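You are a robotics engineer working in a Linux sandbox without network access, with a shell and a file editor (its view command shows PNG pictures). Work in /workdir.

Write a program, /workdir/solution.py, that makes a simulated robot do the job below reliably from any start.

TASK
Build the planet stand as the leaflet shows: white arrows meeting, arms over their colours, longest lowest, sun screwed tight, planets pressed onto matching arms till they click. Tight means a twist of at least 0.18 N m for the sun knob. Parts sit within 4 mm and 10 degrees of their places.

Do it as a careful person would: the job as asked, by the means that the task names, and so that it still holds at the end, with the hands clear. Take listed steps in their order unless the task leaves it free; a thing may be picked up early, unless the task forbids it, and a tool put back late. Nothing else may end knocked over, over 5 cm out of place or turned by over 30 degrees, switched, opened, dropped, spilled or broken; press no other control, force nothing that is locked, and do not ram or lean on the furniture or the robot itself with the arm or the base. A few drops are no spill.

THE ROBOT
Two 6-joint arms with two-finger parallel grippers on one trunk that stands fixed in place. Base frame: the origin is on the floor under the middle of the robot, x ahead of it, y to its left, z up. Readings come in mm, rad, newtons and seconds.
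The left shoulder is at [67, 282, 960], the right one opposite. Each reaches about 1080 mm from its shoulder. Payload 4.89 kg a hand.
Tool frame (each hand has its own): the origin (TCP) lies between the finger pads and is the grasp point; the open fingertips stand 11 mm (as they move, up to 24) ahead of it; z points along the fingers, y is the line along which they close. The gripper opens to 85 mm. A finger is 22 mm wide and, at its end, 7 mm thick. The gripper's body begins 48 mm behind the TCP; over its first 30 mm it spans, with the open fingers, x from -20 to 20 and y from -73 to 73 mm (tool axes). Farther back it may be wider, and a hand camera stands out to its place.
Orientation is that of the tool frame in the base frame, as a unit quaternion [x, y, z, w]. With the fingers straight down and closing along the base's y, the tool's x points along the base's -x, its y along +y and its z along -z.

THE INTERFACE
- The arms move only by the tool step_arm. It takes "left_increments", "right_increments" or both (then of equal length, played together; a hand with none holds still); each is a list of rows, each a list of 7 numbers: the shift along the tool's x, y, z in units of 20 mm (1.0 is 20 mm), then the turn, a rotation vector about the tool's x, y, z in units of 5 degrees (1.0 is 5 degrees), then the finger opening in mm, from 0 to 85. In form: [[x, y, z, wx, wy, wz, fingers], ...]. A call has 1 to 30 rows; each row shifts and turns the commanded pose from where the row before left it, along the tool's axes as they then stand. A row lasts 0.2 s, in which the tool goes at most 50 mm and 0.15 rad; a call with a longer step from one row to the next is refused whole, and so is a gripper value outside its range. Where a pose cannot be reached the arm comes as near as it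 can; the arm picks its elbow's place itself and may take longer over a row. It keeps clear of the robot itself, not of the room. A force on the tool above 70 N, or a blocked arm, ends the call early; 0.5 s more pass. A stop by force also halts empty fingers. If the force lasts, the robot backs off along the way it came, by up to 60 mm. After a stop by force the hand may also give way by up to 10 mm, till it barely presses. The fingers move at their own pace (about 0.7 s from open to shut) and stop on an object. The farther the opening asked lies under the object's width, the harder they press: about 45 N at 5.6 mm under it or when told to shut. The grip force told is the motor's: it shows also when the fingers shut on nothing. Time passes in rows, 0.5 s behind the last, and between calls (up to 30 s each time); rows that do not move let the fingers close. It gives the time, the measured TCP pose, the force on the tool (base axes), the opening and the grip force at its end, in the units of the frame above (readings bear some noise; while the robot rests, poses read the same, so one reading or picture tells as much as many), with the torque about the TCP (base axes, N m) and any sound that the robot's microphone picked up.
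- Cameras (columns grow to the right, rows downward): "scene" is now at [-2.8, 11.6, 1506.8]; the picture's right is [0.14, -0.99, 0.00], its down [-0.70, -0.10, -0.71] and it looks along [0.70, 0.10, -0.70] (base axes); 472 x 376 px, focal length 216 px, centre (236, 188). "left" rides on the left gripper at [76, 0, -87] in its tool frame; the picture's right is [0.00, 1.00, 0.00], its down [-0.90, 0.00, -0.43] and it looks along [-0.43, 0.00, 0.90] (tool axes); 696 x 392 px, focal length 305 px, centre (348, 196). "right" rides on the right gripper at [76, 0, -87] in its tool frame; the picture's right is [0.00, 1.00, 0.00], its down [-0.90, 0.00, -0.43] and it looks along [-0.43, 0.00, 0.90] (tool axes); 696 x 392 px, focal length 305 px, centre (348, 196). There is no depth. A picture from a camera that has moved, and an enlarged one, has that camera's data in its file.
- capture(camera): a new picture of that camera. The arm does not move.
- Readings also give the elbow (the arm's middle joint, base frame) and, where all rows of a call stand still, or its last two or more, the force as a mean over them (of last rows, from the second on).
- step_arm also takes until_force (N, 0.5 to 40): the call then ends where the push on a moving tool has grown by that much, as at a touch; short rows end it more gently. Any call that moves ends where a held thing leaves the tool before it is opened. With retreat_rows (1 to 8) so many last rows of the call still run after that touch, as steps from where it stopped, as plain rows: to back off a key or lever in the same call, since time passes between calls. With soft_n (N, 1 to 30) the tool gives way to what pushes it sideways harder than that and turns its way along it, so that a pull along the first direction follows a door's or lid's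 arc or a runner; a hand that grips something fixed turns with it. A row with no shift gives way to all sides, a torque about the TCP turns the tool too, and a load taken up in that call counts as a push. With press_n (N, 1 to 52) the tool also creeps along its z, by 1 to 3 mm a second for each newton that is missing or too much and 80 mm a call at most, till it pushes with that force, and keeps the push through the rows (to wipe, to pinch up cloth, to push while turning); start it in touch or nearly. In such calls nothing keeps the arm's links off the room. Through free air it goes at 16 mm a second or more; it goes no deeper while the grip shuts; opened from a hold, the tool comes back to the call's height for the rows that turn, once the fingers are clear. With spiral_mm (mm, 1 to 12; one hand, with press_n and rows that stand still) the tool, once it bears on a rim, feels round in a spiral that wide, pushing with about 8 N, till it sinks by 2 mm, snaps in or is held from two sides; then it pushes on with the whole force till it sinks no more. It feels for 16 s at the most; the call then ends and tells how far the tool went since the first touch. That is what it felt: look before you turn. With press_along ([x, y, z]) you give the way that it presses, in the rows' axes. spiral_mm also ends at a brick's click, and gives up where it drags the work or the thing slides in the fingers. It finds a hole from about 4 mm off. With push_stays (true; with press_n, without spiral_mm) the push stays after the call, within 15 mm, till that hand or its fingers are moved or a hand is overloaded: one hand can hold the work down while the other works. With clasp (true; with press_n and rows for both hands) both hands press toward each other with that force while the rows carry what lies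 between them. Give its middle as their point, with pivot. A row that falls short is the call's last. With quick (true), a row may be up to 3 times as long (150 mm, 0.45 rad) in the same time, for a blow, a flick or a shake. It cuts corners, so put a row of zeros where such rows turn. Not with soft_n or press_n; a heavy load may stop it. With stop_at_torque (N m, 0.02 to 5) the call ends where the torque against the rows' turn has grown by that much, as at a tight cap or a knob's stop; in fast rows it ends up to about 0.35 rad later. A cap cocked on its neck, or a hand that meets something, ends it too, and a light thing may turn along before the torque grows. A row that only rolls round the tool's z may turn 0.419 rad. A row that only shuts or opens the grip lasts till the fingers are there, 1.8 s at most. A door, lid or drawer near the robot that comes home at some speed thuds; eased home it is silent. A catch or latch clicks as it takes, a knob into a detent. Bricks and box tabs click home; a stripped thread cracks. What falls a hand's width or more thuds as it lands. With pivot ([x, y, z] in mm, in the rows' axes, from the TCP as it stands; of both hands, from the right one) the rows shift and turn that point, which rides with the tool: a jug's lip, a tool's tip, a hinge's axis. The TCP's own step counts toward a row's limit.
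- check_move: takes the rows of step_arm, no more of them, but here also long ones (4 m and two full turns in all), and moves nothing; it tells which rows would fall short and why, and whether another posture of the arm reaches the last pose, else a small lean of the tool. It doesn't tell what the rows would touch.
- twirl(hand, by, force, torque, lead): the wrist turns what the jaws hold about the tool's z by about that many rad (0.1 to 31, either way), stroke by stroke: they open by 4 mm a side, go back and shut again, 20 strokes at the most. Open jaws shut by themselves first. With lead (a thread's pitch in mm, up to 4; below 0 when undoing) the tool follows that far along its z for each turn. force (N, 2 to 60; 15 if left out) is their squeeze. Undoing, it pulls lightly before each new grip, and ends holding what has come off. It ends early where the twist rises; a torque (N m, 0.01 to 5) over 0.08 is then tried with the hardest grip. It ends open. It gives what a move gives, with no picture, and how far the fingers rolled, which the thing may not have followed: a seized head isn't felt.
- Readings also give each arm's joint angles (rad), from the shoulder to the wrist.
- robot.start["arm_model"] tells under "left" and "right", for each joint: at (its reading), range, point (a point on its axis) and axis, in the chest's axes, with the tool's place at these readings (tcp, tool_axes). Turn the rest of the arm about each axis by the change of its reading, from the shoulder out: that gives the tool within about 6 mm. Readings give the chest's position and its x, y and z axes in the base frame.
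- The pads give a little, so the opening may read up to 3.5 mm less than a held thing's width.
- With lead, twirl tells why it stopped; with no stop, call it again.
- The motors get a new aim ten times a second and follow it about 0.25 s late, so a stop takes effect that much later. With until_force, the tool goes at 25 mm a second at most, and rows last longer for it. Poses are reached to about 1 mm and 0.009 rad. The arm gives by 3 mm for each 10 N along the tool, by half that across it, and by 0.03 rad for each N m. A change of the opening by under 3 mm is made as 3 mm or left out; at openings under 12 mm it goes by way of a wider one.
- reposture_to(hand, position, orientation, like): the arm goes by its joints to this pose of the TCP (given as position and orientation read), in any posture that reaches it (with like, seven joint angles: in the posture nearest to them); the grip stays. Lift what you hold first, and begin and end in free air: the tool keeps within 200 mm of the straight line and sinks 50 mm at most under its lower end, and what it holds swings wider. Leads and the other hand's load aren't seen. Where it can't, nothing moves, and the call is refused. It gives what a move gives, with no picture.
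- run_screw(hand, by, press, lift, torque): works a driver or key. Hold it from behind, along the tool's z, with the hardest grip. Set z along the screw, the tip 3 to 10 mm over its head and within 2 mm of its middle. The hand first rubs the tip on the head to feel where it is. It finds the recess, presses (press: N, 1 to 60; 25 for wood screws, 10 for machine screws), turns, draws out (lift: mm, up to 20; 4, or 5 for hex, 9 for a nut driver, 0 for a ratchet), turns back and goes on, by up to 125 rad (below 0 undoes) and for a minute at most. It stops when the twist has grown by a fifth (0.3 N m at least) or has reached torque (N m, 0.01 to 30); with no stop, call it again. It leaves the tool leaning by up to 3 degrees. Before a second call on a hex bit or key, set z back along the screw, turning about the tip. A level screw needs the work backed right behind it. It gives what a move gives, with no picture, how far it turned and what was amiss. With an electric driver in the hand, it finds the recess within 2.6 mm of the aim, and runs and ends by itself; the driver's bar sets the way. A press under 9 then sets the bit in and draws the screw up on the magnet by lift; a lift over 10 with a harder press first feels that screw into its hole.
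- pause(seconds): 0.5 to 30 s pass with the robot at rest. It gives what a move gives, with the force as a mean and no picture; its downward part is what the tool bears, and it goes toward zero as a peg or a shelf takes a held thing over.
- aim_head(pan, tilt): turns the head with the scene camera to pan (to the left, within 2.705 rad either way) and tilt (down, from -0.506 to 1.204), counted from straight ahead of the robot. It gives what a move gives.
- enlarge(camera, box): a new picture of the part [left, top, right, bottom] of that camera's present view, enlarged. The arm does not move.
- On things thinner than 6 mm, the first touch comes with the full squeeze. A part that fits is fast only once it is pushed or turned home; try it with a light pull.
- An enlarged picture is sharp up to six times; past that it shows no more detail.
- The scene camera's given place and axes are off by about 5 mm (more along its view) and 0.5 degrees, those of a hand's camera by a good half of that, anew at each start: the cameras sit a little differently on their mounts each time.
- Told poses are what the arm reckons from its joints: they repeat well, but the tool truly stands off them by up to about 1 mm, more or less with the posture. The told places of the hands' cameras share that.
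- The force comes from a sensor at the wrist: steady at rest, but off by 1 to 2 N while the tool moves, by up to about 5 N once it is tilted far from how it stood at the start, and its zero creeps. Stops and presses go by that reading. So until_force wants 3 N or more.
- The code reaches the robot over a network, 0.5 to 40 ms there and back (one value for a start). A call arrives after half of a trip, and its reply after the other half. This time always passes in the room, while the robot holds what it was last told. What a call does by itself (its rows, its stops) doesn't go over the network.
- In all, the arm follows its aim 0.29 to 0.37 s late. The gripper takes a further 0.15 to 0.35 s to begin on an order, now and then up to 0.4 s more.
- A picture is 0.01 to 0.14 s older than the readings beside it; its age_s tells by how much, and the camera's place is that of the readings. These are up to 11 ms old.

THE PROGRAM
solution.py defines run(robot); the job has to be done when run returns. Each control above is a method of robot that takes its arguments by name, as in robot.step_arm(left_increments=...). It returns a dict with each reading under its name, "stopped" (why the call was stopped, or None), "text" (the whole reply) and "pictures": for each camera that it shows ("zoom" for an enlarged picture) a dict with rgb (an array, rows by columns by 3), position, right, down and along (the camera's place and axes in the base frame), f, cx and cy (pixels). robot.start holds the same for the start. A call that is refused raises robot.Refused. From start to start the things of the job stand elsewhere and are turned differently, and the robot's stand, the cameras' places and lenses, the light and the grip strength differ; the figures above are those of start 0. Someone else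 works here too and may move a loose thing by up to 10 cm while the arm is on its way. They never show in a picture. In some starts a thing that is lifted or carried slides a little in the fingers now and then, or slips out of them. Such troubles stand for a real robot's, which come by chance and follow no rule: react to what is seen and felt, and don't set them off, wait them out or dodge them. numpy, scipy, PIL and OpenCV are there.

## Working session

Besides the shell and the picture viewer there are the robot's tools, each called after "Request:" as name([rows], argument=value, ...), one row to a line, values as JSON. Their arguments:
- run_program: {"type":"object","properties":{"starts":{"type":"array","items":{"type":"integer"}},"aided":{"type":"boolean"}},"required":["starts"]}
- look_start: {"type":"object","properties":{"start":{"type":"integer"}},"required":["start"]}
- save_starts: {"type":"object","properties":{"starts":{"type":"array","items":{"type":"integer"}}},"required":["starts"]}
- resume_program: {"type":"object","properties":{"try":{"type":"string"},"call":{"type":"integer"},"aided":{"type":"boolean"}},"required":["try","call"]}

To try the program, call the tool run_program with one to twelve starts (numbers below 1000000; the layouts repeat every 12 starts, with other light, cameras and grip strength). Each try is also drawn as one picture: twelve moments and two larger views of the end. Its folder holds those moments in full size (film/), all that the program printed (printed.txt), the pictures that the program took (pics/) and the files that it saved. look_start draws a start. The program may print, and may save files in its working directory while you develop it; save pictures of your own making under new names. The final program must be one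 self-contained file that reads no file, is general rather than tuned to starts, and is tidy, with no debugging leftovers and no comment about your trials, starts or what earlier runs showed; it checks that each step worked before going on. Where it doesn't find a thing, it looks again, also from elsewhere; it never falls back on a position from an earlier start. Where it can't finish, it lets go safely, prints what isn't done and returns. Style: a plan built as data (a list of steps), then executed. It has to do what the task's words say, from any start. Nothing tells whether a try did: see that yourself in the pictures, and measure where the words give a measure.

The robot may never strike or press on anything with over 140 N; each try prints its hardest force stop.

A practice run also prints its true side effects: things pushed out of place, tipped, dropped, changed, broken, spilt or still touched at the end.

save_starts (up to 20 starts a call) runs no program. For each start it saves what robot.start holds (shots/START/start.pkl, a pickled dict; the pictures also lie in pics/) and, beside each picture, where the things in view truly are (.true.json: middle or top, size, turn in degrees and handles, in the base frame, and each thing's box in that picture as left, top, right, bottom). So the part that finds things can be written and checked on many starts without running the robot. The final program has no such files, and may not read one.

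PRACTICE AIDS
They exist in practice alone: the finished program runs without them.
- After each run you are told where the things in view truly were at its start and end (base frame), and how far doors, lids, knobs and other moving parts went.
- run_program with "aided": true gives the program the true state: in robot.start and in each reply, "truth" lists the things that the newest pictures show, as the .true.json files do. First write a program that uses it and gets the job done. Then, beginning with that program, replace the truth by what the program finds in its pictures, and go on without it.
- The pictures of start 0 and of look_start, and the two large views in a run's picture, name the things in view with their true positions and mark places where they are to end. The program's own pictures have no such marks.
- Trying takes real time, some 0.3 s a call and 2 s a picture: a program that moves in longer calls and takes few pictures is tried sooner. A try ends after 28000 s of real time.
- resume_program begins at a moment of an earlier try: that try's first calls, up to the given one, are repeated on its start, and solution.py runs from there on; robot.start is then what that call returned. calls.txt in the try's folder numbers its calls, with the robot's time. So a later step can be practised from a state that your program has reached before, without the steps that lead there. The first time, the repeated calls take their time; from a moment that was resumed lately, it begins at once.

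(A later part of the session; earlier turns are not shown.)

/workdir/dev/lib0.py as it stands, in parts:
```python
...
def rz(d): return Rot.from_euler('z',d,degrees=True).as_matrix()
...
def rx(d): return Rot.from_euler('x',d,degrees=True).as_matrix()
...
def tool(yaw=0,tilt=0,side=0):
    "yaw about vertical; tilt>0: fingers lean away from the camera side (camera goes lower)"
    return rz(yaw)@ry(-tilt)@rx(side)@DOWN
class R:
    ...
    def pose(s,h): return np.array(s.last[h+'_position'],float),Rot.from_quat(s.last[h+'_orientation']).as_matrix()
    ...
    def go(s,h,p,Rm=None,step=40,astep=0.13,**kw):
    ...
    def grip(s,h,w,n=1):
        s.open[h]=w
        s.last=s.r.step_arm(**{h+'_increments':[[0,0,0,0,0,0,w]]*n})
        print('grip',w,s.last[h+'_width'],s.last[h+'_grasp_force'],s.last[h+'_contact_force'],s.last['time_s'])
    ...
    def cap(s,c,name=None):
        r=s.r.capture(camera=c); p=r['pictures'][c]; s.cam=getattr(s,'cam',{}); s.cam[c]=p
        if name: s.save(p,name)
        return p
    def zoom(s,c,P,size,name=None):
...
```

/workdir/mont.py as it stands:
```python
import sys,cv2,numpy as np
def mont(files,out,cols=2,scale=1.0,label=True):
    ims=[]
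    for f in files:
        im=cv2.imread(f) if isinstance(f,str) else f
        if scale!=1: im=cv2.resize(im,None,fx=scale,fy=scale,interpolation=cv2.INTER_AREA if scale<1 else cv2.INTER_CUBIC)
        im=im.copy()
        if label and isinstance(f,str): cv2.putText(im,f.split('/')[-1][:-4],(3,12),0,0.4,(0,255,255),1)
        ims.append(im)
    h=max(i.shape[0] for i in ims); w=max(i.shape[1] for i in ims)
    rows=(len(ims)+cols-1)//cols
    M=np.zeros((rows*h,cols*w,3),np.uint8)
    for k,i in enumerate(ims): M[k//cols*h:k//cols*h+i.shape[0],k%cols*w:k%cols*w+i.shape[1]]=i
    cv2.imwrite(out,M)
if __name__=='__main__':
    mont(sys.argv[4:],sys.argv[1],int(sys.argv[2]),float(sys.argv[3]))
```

View /workdir/v/a.png

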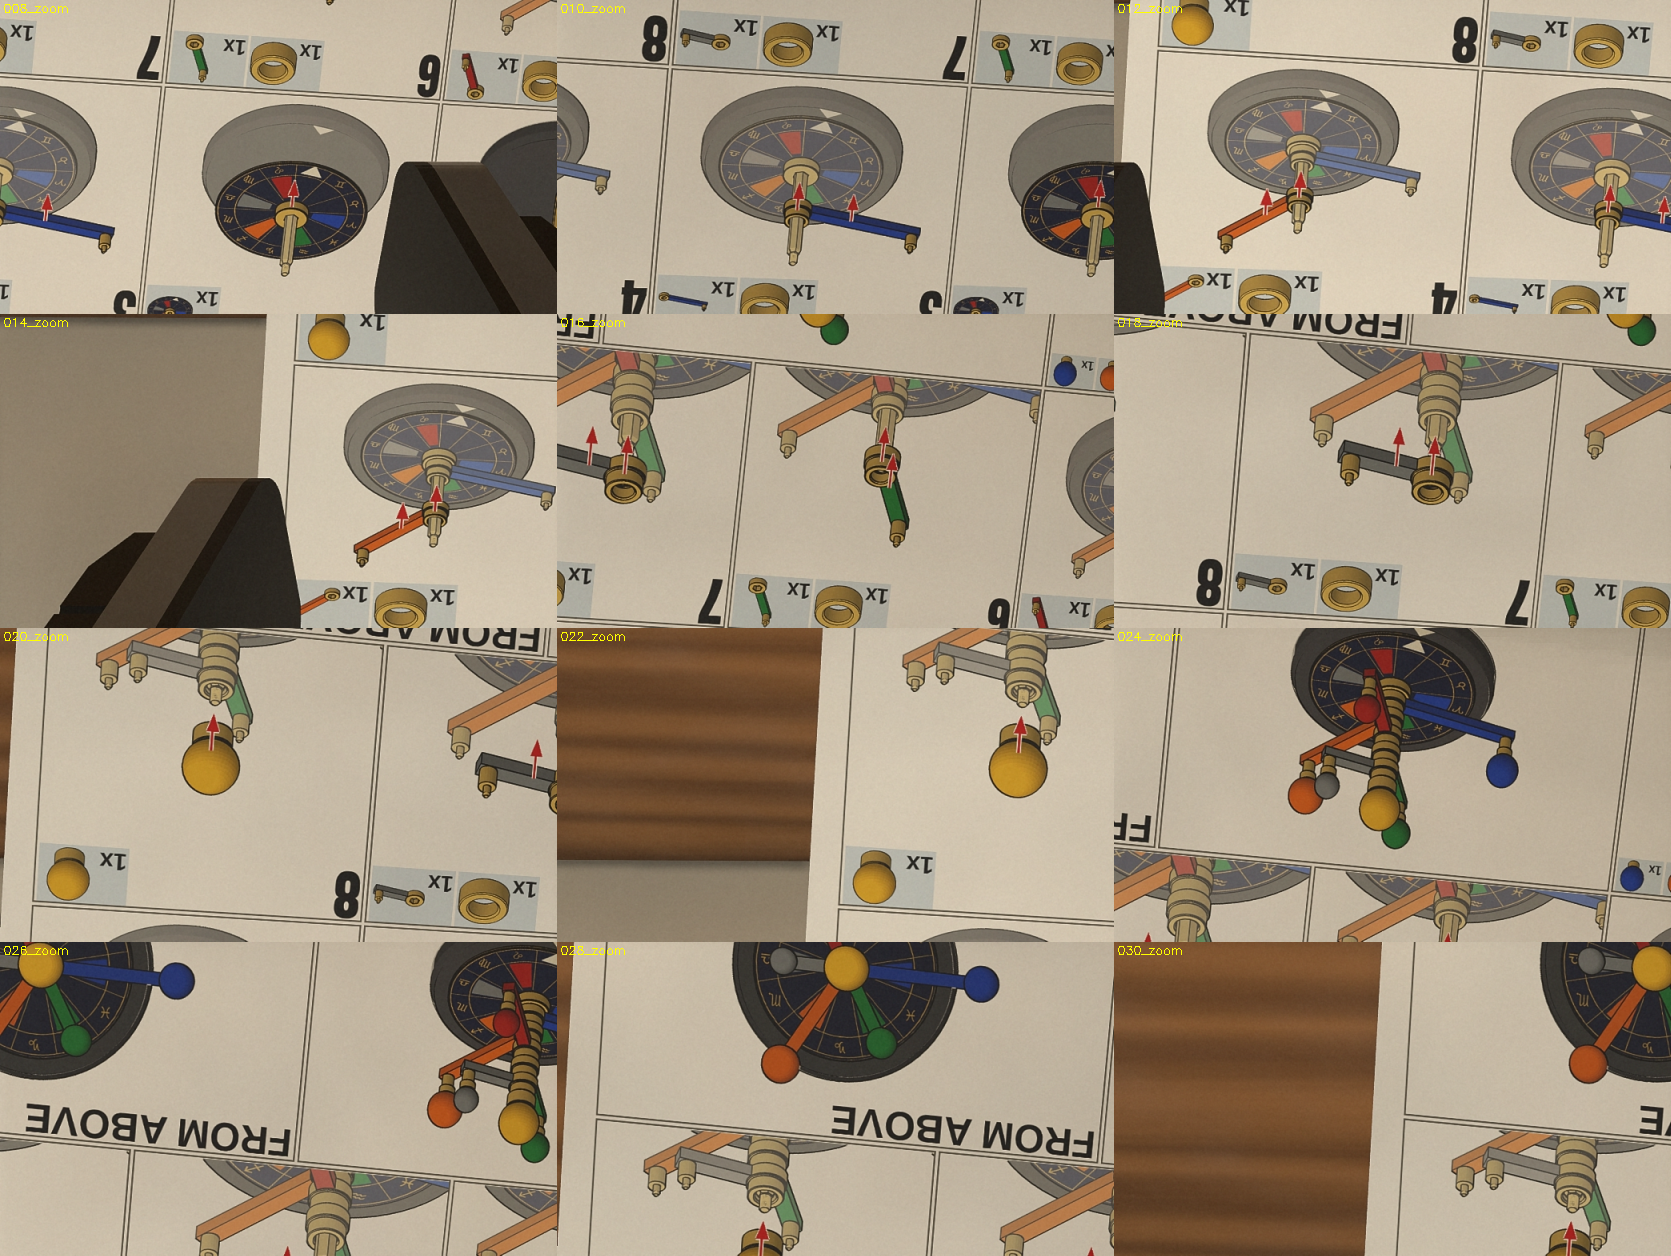

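View /workdir/v/b.png

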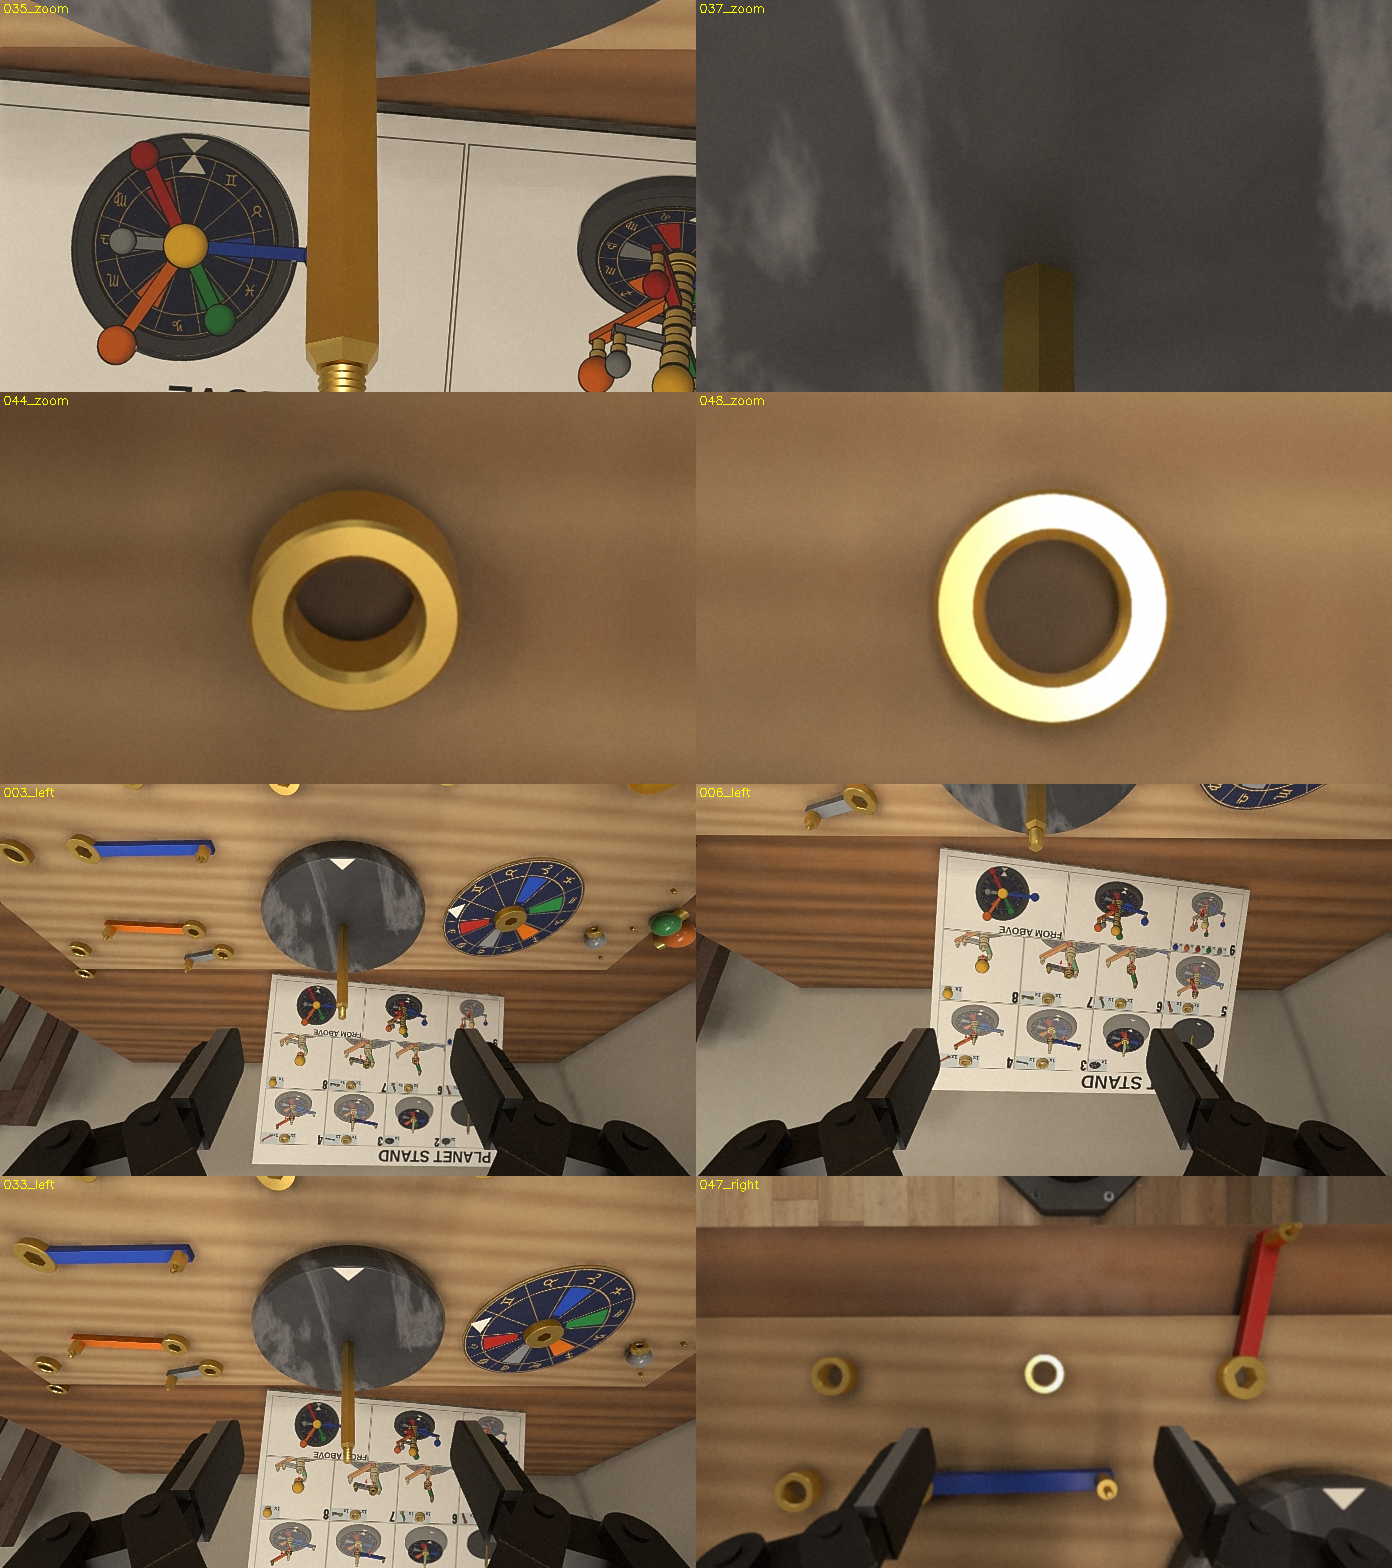

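```bash
cd /workdir; python3 - <<'EOF'
import cv2
from mont import mont
P='runs/005_start0/pics/'
def g(n,b,s=3): 
    im=cv2.imread(P+n+'_zoom.png')[b[1]:b[3],b[0]:b[2]][::-1,::-1]
    return cv2.resize(im,None,fx=s,fy=s,interpolation=cv2.INTER_CUBIC)
mont([g('010',(240,160,480,360),2.4),g('012',(120,130,360,330),2.4),g('018',(250,50,490,250),2.4),g('020',(110,0,350,200),2.4),g('024',(200,50,440,280),2.2),g('035',(60,120,320,370),2)],'v/a.png',3)
EOF
python3 - <<'EOF'
import json
print(open('/workdir/runs/005_start0/pics/033_left.json').read())
import os
print(os.listdir('/workdir/runs/005_start0'))
EOF
```

```text
{"position": [616.1, 84.7, 977.5], "right": [0.0023, 1.0, -0.0047], "down": [0.5704, 0.0025, 0.8213], "along": [0.8213, -0.0045, -0.5704], "f": 304.8, "cx": 348.0, "cy": 196.0, "age_s": 0.021}
['film', 'calls.txt', 'solution.py', 'printed.txt', 'pics', 'film.png']
```

View /workdir/v/a.png

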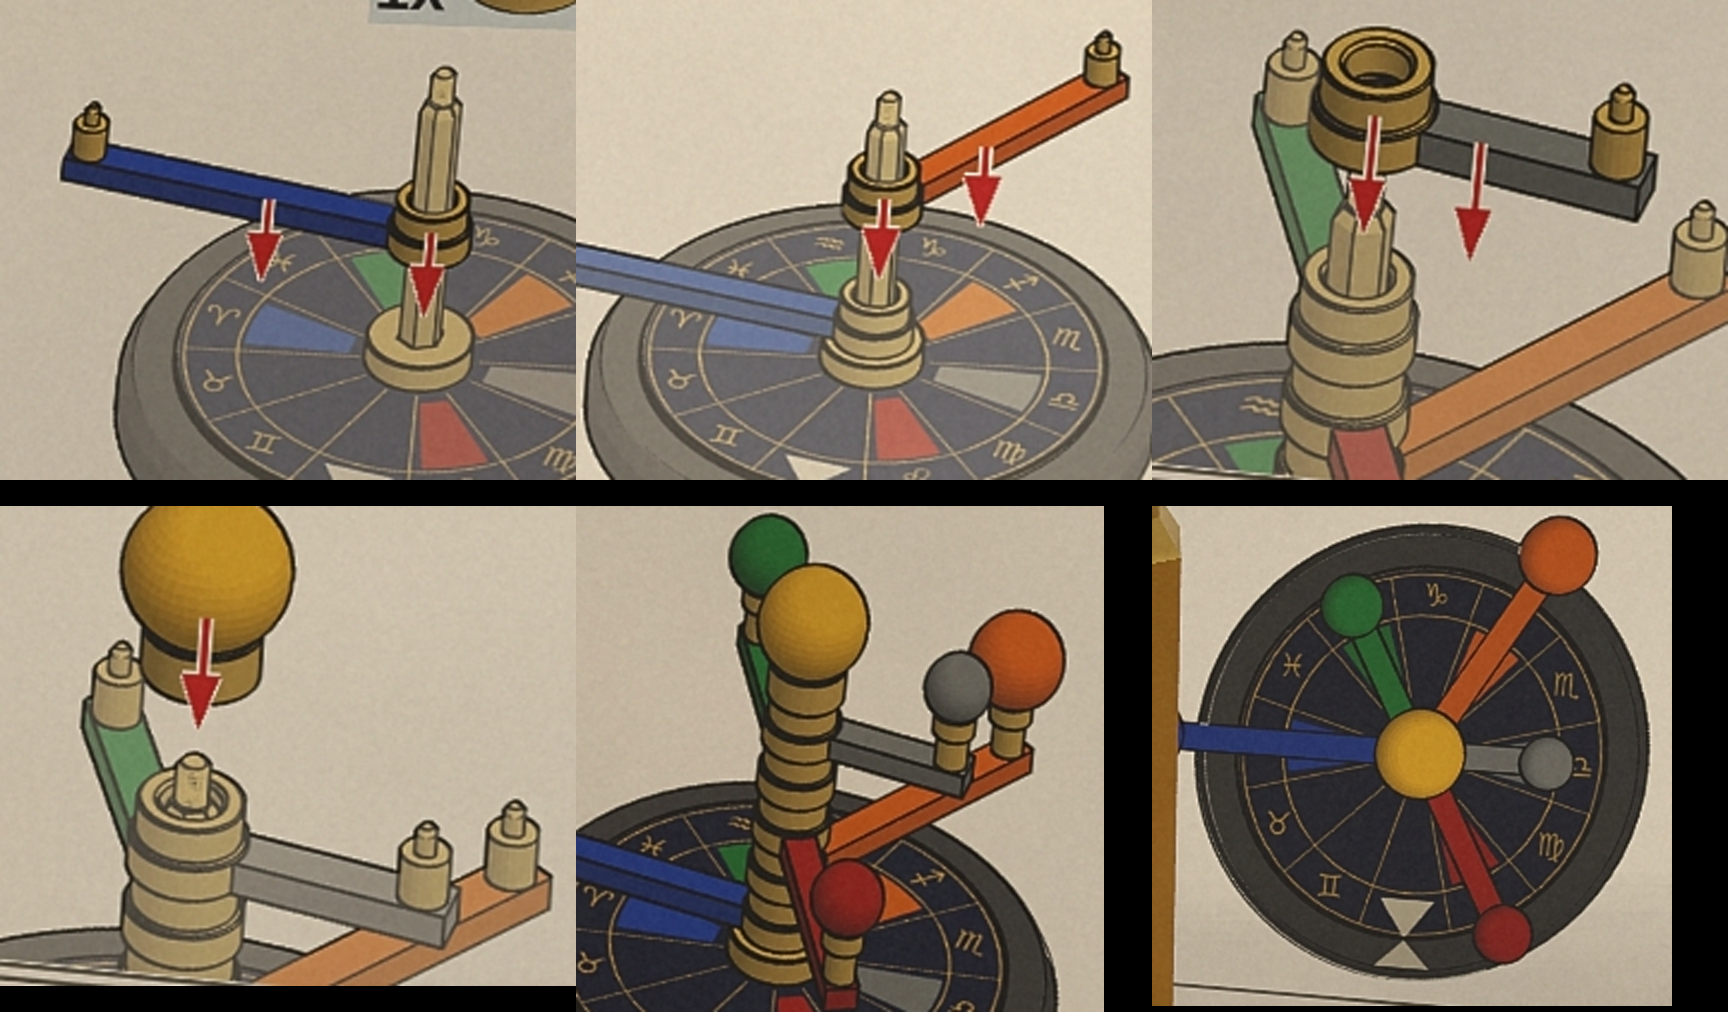

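```bash
cd /workdir; cat > dev/e2.py <<'EOF'
def run(robot):
    b=R(robot)
    T0=time.time()
    def still(h,n=1):
        b.last=robot.step_arm(**{h+'_increments':[[0,0,0,0,0,0,b.open[h]]]*n})
        print('   still',b.last[h+'_position'],b.last[h+'_orientation'],b.last[h+'_contact_force'],b.last[h+'_ft_torque'],b.last['time_s'],round(time.time()-T0,1))
    b.go('right',[560,-330,1050],tool(0,0)); still('right'); still('right')
    b.last=robot.pause(seconds=1); print(b.last['text'])
    b.go('right',[560,-330,1050],tool(0,0)); still('right')
    b.go('right',[560,-330,1050],tool(0,0)); still('right')
    for i in range(4):
        p,Rm=b.pose('right'); b.go('right',p+[0.3,0,0],Rm)
    # fingertip reach
    b.go('right',[760,-330,900],tool(0,0))
    for w in (85,50,35,28,12,0):
        b.grip('right',w)
        b.go('right',[790,-310,785],tool(0,0))
        b.go('right',[790,-310,750],tool(0,0),step=3,until_force=4)
        print(b.last['text'].split('right_position')[0][-200:])
        still('right',3)
        b.go('right',[790,-310,790],tool(0,0))
    b.grip('right',30)
    b.go('right',[600,-100,1000],tool(90,0))
    b.go('left',[520,400,1000],tool(0,0))
    b.zoom('scene',[600,-100,1100],330)
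    b.zoom('scene',[600,-100,1040],150)
    b.go('right',[500,-50,1150],tool(90,35))
    b.zoom('scene',[500,-100,1200],330)
    b.go('right',[500,-50,1150],tool(0,0))
    b.zoom('scene',[500,-50,1220],260)
    b.go('left',[480,230,1080],rx(-85)@tool(0,0))
    b.cap('left')
    b.go('left',[480,230,1180],rx(-85)@tool(0,0))
    b.cap('left')
    b.go('left',[480,230,1080],rx(-85)@tool(0,0))
    b.go('right',[500,-50,1050],tool(-90,0))
    b.cap('left')
    b.grip('right',60)
    b.cap('left')
    print(time.time()-T0)
EOF
cat dev/lib0.py dev/e2.py > solution.py
```

```text
(no output)
```

Request:
run_program(starts=[0])

```text
start 0: the program ran to its end; ended at 72 s after 65 calls; force stops 0; side effects: none; picture: runs/006_start0/film.png
truly, at the start (base frame, mm): zodiac dial middle [861.0, 295.0, 755.0], turned -8.0 degrees; blue planet arm middle [768.0, -117.0, 764.0], turned 91.0 degrees; brass spacer middle [699.0, -225.0, 754.0], turned 130.0 degrees; orange planet arm middle [882.0, -161.0, 764.0], turned -94.0 degrees; brass spacer middle [993.0, -338.0, 745.0], turned 138.0 degrees; red planet arm middle [661.0, 45.0, 764.0], turned 169.0 degrees; brass spacer middle [926.0, -294.0, 754.0], turned 18.0 degrees; green planet arm middle [690.0, 205.0, 764.0], turned 96.0 degrees; brass spacer middle [698.0, -90.0, 754.0], turned 161.0 degrees; grey planet arm middle [938.0, -114.0, 764.0], turned -75.0 degrees; brass spacer middle [773.0, -249.0, 754.0], turned 114.0 degrees; blue planet middle [681.0, 424.0, 765.0], turned -90.0 degrees; orange planet middle [893.0, 531.0, 757.0], turned 67.0 degrees; green planet middle [862.0, 493.0, 762.0], turned 3.0 degrees; grey planet middle [893.0, 423.0, 760.0], turned -149.0 degrees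; sun knob middle [686.0, 335.0, 768.0], turned 95.0 degrees
truly, at the end (base frame, mm): zodiac dial middle [861.0, 295.0, 755.0], turned -8.0 degrees; blue planet arm middle [768.0, -117.0, 764.0], turned 91.0 degrees; brass spacer middle [699.0, -225.0, 754.0], turned 130.0 degrees; orange planet arm middle [882.0, -161.0, 764.0], turned -94.0 degrees; brass spacer middle [993.0, -338.0, 745.0], turned 138.0 degrees; red planet arm middle [661.0, 45.0, 764.0], turned 169.0 degrees; brass spacer middle [926.0, -294.0, 754.0], turned 18.0 degrees; green planet arm middle [690.0, 205.0, 764.0], turned 96.0 degrees; brass spacer middle [698.0, -90.0, 754.0], turned 161.0 degrees; grey planet arm middle [938.0, -114.0, 764.0], turned -75.0 degrees; brass spacer middle [772.0, -248.0, 754.0], turned 115.0 degrees; blue planet middle [681.0, 424.0, 765.0], turned -90.0 degrees; sun knob middle [686.0, 335.0, 768.0], turned 95.0 degrees
 
go right [ 790 -310  750] err [ 0.   0.4 23.1] [ 0.11  0.23 -0.11] F [0.4, -0.1, 1.3] w 12.0 stop stopped in row 7 (right hand): the force on the tool changed by as much as was asked; the commanded pose now lies on the row's line, as far along as the tool got t 43.0 
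ce: [-0.2, -0.5, 0.4]
left_ft_torque: [0.03, -0.02, -0.01]
left_width: 85.1
left_grasp_force: 0.0
left_joint angles: [-0.049, 0.051, 0.0, 1.789, 1.84, 1.571, -0.049]
left_elbow: [82.2, 414.0, 1384.0]

   still [790.0, -309.6, 773.1] [0.001, 1.0, 0.001, -0.002] [-0.1, -0.2, 0.6] [0.03, -0.02, 0.01] 44.2 67.0
go right [ 790 -310  790] err [ 0.1 -0.8 -0.1] [ 0.11 -0.23  0.34] F [0.0, -0.5, 0.1] w 12.4 stop None t 45.0 
grip 0 0.0 33.4 [-0.3, -0.6, 0.5] 46.3
go right [ 790 -310  785] err [ 0.   0.3 -0.1] [0.   0.34 0.11] F [-0.4, -0.2, 0.6] w 0.0 stop None t 47.1 
go right [ 790 -310  750] err [-0.1  0.1 22.8] [0.   0.34 0.11] F [-0.5, -1.2, 1.5] w 0.0 stop stopped in row 7 (right hand): the force on the tool changed by as much as was asked; the commanded pose now lies on the row's line, as far along as the tool got t 48.9 
orce: [-0.1, -0.3, 0.5]
left_ft_torque: [0.01, 0.0, -0.01]
left_width: 85.1
left_grasp_force: 0.0
left_joint angles: [-0.049, 0.051, 0.0, 1.789, 1.84, 1.571, -0.049]
left_elbow: [81.0, 414.0, 1384.0]

   still [790.0, -309.9, 772.8] [-0.001, 1.0, 0.0, -0.002] [0.0, -0.6, 0.6] [0.1, 0.01, 0.0] 50.2 80.4
go right [ 790 -310  790] err [ 0.1  0.2 -0.4] [ 0.11 -0.34  0.11] F [0.3, -0.5, -0.4] w 0.0 stop None t 51.0 
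grip 30 29.9 0.1 [0.3, -0.4, -0.2] 52.4
go right [ 600 -100 1000] err [ 1.   1.1 -0.2] [-0.49  0.16 -0.08] F [-0.1, -0.7, 0.5] w 29.9 stop None t 55.7 
go left [ 520  400 1000] err [-0.6  0.1 -0.5] [-0.23 -0.11  0.  ] F [0.3, -0.3, 0.1] w 85.1 stop None t 56.9 
go right [ 500  -50 1150] err [-0.6 -0.2 -0.1] [-0.18 -0.21 -0.15] F [2.7, -0.5, -0.4] w 29.9 stop None t 58.6 
go right [ 500  -50 1150] err [-0.8 -0.1 -0.1] [0.23 0.11 0.  ] F [0.0, -0.6, 0.7] w 29.9 stop None t 61.9 
go left [ 480  230 1080] err [0.2 0.8 1.1] [ 0.43 -0.08  0.08] F [-1.7, -3.0, 6.1] w 85.1 stop None t 65.0 
go left [ 480  230 1180] err [ 0.4  0.6 -1. ] [-0.06  0.15  0.17] F [-2.0, -3.5, 6.0] w 85.1 stop None t 66.3 
go left [ 480  230 1080] err [-0.1 -1.6  0.1] [-0.54 -0.15 -0.17] F [-1.8, -3.4, 6.2] w 85.1 stop None t 67.5 
go right [ 500  -50 1050] err [-0.2 -0.2 -0.3] [-0.08  0.08  0.16] F [-0.3, -0.2, 0.5] w 29.9 stop None t 70.8 
grip 60 60.0 0.1 [-0.2, -0.4, 0.7] 72.0
110.04216384887695
```

```bash
cd /workdir; P=runs/006_start0; grep -E "^(go|   still|grip|right_pos|right_cont|right_ft)" $P/printed.txt | cut -c1-135 | head -42; python3 mont.py v/a.png 3 0.9 $P/pics/*zoom.png $(ls $P/pics/*left.png | tail -4)
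```

```text
go right [ 560 -330 1050] err [ 0.1 -0.1  0.4] [ 0.34  0.   -0.11] F [0.2, -0.3, 0.2] w 85.1 stop None t 1.7 
   still [560.2, -329.7, 1050.3] [0.001, 1.0, 0.001, 0.0] [-0.1, 0.1, 0.1] [-0.01, 0.0, 0.0] 2.5 1.8
   still [560.2, -329.7, 1050.3] [0.001, 1.0, 0.001, 0.0] [0.2, 0.3, 0.2] [-0.03, 0.03, 0.02] 3.4 2.5
right_position: [560.2, -329.7, 1050.3]
right_contact_force: [0.0, -0.1, 0.4]
right_ft_torque: [0.02, 0.0, 0.0]
go right [ 560 -330 1050] err [ 0.3 -0.9 -0.8] [ 0.11  0.   -0.11] F [-0.1, 0.1, 0.4] w 85.1 stop None t 5.7 
   still [560.2, -330.7, 1049.4] [0.001, 1.0, 0.001, 0.0] [-0.1, 0.0, 0.5] [0.01, 0.01, 0.01] 6.5 5.7
go right [ 560 -330 1050] err [0.  0.4 0.4] [-0.46  0.    0.34] F [-0.4, -0.3, 0.0] w 85.1 stop None t 7.3 
   still [560.0, -329.4, 1050.3] [-0.003, 1.0, -0.004, 0.0] [0.1, -0.3, -0.1] [0.04, 0.01, 0.01] 8.2 7.2
go right [ 560.3 -329.4 1050.3] err [-0.3  0.   0. ] [0. 0. 0.] F [-0.3, -0.3, -0.2] w 85.1 stop None t 9.0 
go right [ 560.3 -329.4 1050.3] err [-0.3  0.   0. ] [0. 0. 0.] F [0.0, -0.3, -0.1] w 85.1 stop None t 9.8 
go right [ 560.3 -329.4 1050.3] err [0.6 0.  0.2] [0. 0. 0.] F [0.0, -0.8, 0.1] w 85.1 stop None t 10.7 
go right [ 561.2 -329.4 1050.5] err [-0.2  0.   0.1] [0. 0. 0.] F [0.3, -0.9, 0.0] w 85.1 stop None t 11.5 
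go right [ 760 -330  900] err [-0.1  0.2 -0.5] [ 0.11  0.   -0.11] F [0.3, -0.2, 0.5] w 85.1 stop None t 13.6 
grip 85 85.1 0.0 [0.1, -0.4, 0.4] 14.4
go right [ 790 -310  785] err [-0.3  0.5  0.2] [ 0.11  0.11 -0.11] F [0.5, -0.5, 0.5] w 85.1 stop None t 16.0 
go right [ 790 -310  750] err [ 0.  0. 13.] [ 0.23  0.   -0.11] F [0.1, -0.3, 0.2] w 85.1 stop stopped in row 11 (right hand): the forc
   still [790.0, -309.9, 763.2] [0.001, 1.0, 0.002, 0.0] [-0.2, -0.3, 0.4] [0.04, -0.03, -0.01] 19.8 21.0
go right [ 790 -310  790] err [ 0.   0.1 -0.7] [-0.46 -0.11  0.46] F [0.2, -0.4, 0.0] w 85.1 stop None t 20.7 
grip 50 50.4 0.0 [0.0, -0.3, 0.3] 22.1
go right [ 790 -310  785] err [ 0.2 -0.2  0.4] [ 0.23  0.   -0.11] F [0.0, -1.0, 0.2] w 49.9 stop None t 22.9 
go right [ 790 -310  750] err [-0.4 -0.2 19.9] [ 0.23  0.   -0.11] F [0.3, -0.8, 0.6] w 49.9 stop stopped in row 7 (right hand): the fo
   still [789.5, -310.1, 769.9] [0.001, 1.0, 0.001, 0.0] [0.4, -0.4, 0.3] [0.03, 0.07, 0.01] 26.2 31.4
go right [ 790 -310  790] err [0.2 0.1 0.1] [ 0.11  0.23 -0.11] F [0.1, 0.0, 0.3] w 50.4 stop None t 27.1 
grip 35 35.2 0.1 [0.2, 0.2, 0.5] 28.4
go right [ 790 -310  785] err [ 0.4  0.2 -0.1] [-0.34 -0.34 -0.11] F [-0.4, -0.5, 0.8] w 35.2 stop None t 29.2 
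go right [ 790 -310  750] err [ 0.5 -0.1 22. ] [ 0.11  0.34 -0.11] F [-0.3, 0.5, 0.6] w 35.2 stop stopped in row 7 (right hand): the fo
   still [790.5, -310.1, 772.0] [0.001, 1.0, 0.001, -0.003] [-0.4, 0.4, 0.2] [-0.03, -0.06, 0.01] 32.3 43.2
go right [ 790 -310  790] err [-0.4 -0.4  0.3] [ 0.11 -0.34  0.46] F [-0.1, -0.1, 0.6] w 35.2 stop None t 33.1 
grip 28 28.3 0.1 [-0.1, -0.2, 0.1] 34.4
go right [ 790 -310  785] err [-0.5  0.6 -0.5] [-0.46  0.11 -0.11] F [-0.5, -0.1, 0.8] w 28.3 stop None t 35.2 
go right [ 790 -310  750] err [-0.2  0.1 22.6] [ 0.11  0.34 -0.11] F [0.0, -1.1, 1.3] w 28.3 stop stopped in row 6 (right hand): the fo
   still [789.8, -309.9, 772.6] [0.001, 1.0, 0.001, -0.002] [0.0, -0.9, 0.6] [0.13, -0.01, 0.01] 38.2 55.3
go right [ 790 -310  790] err [-0.1  0.   0.3] [ 0.11 -0.34 -0.11] F [0.1, -0.1, 0.1] w 28.3 stop None t 39.0 
grip 12 12.4 0.1 [0.1, -0.9, 0.1] 40.3
go right [ 790 -310  785] err [ 0.3  0.2 -0.6] [ 0.11  0.23 -0.11] F [-0.1, -0.5, 0.4] w 12.4 stop None t 41.1 
go right [ 790 -310  750] err [ 0.   0.4 23.1] [ 0.11  0.23 -0.11] F [0.4, -0.1, 1.3] w 12.0 stop stopped in row 7 (right hand): the fo
   still [790.0, -309.6, 773.1] [0.001, 1.0, 0.001, -0.002] [-0.1, -0.2, 0.6] [0.03, -0.02, 0.01] 44.2 67.0
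go right [ 790 -310  790] err [ 0.1 -0.8 -0.1] [ 0.11 -0.23  0.34] F [0.0, -0.5, 0.1] w 12.4 stop None t 45.0 
grip 0 0.0 33.4 [-0.3, -0.6, 0.5] 46.3
go right [ 790 -310  785] err [ 0.   0.3 -0.1] [0.   0.34 0.11] F [-0.4, -0.2, 0.6] w 0.0 stop None t 47.1 
```

View /workdir/v/a.png

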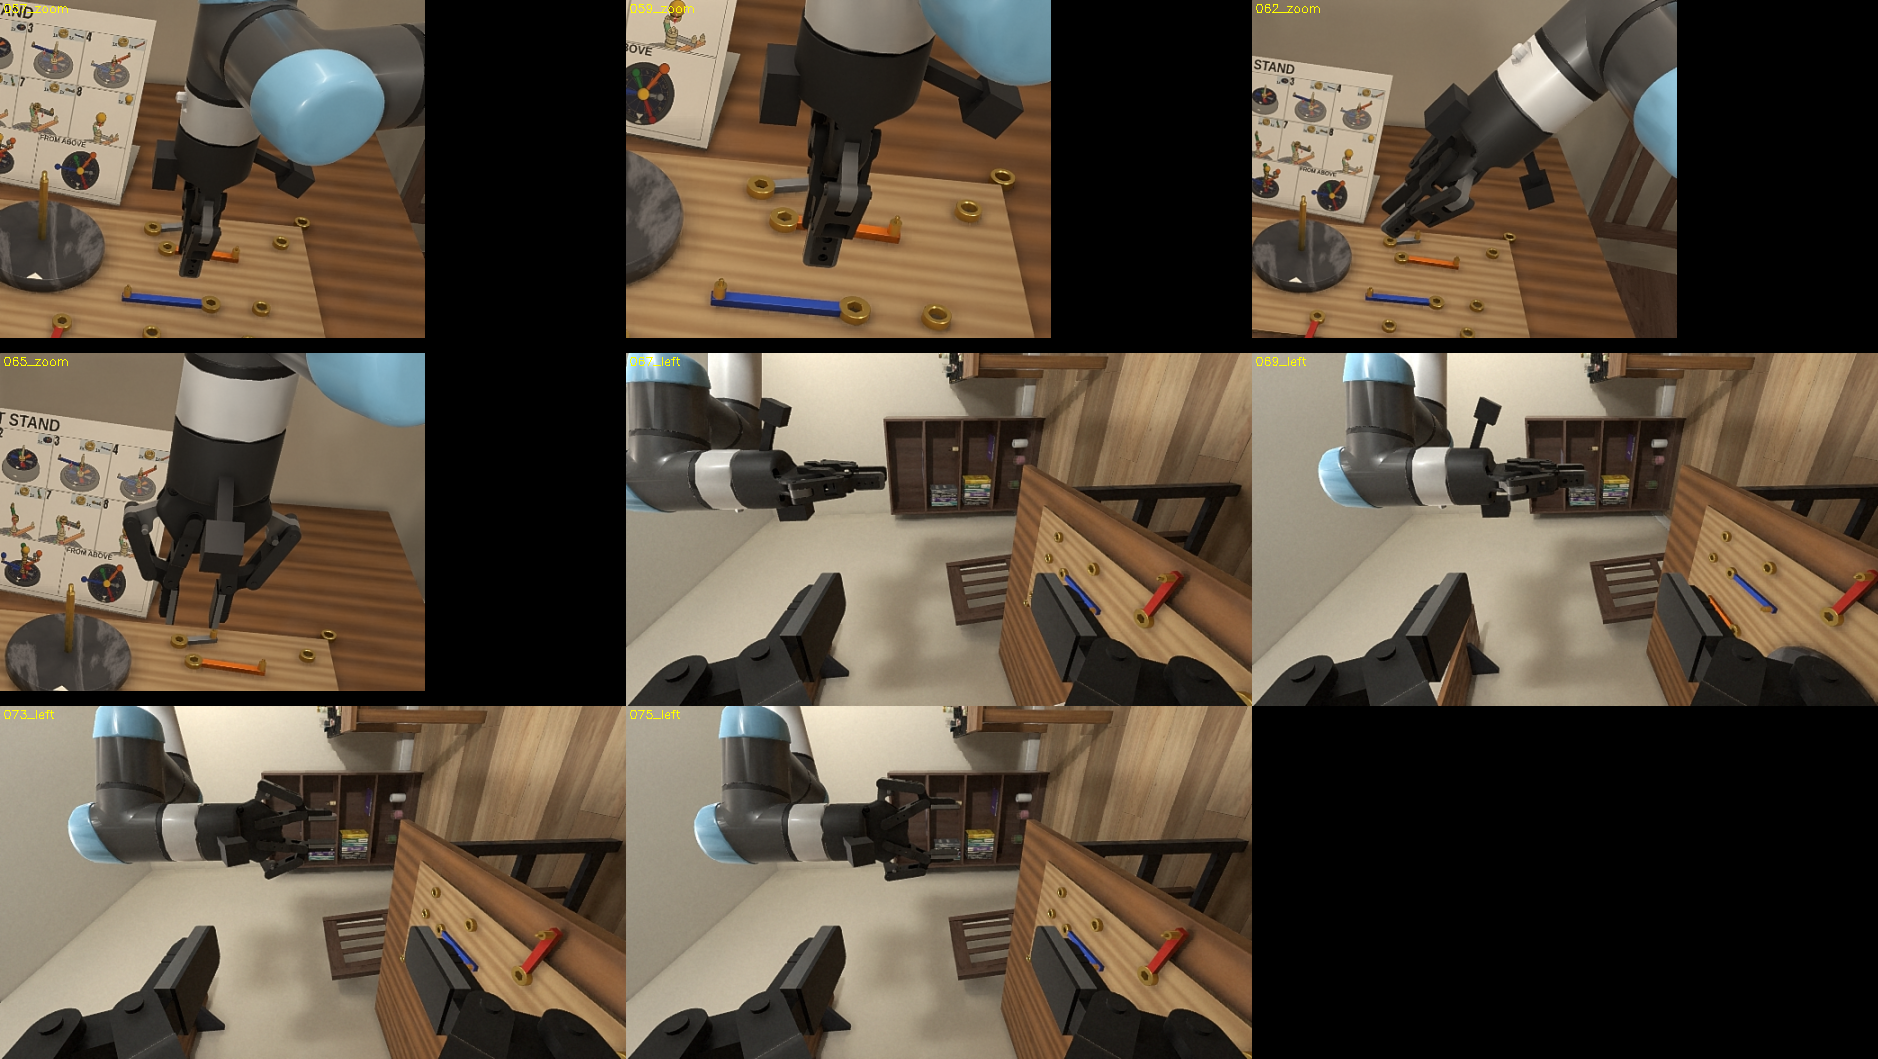

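```bash
cd /workdir; cat > dev/e3.py <<'EOF'
def run(robot):
    b=R(robot)
    T0=time.time()
    h='right'
    cp,cR=b.pose(h)
    def mv(p,Rm,tag='',pad=0,**kw):
        nonlocal cp,cR
        rows=b.rows(h,p,Rm,p0=cp,R0=cR,**kw)+[[0,0,0,0,0,0,85]]*pad
        b.last=robot.step_arm(right_increments=rows)
        cp,cR=np.array(p,float),Rm
        q,Rq=b.pose(h)
        print(tag,np.round(cp,1),'err',np.round(q-cp,1),np.round(np.degrees(Rot.from_matrix(Rq@Rm.T).as_rotvec()),2),b.last['right_joint angles'])
    Rm=tool(20,30)
    mv([760,-150,900],Rm,'a')
    for i in range(3): mv(cp,Rm,'still')
    for i in range(10): mv(cp+[0.2,0,0],Rm,'x')
    for i in range(8): mv(cp+[0,-0.3,0],Rm,'y')
    for i in range(6): mv(cp+[0,0,-1],Rm,'z')
    for i in range(4): mv(cp+[0,0,-5],Rm,'z5')
    for i in range(4): mv(cp+[0,0,5],Rm,'z5')
    for i in range(6): mv(cp+[0,0,20*(-1)**(i+1)],Rm,'z20',step=4)
    for i in range(4): mv(cp,rz(0.3)@cR,'rz')
    print(time.time()-T0)
    if robot.start['left_position'][0]==565.2:
        b.grip('right',30)
        b.go('right',[500,-50,1050],tool(0,0))
        b.go('left',[480,330,1038],tool(0,0))
        b.go('left',[470,260,1040],rx(-85)@tool(0,0))
        b.zoom('left',[500,-50,1120],200)
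        b.zoom('left',[500,-50,1250],200)
        b.go('right',[500,-50,1050],tool(-90,0))
        b.zoom('left',[500,-50,1100],200)
        b.go('right',[500,-50,1050],tool(90,0))
        b.zoom('left',[500,-50,1100],200)
EOF
cat dev/lib0.py dev/e3.py > solution.py
```

```text
(no output)
```

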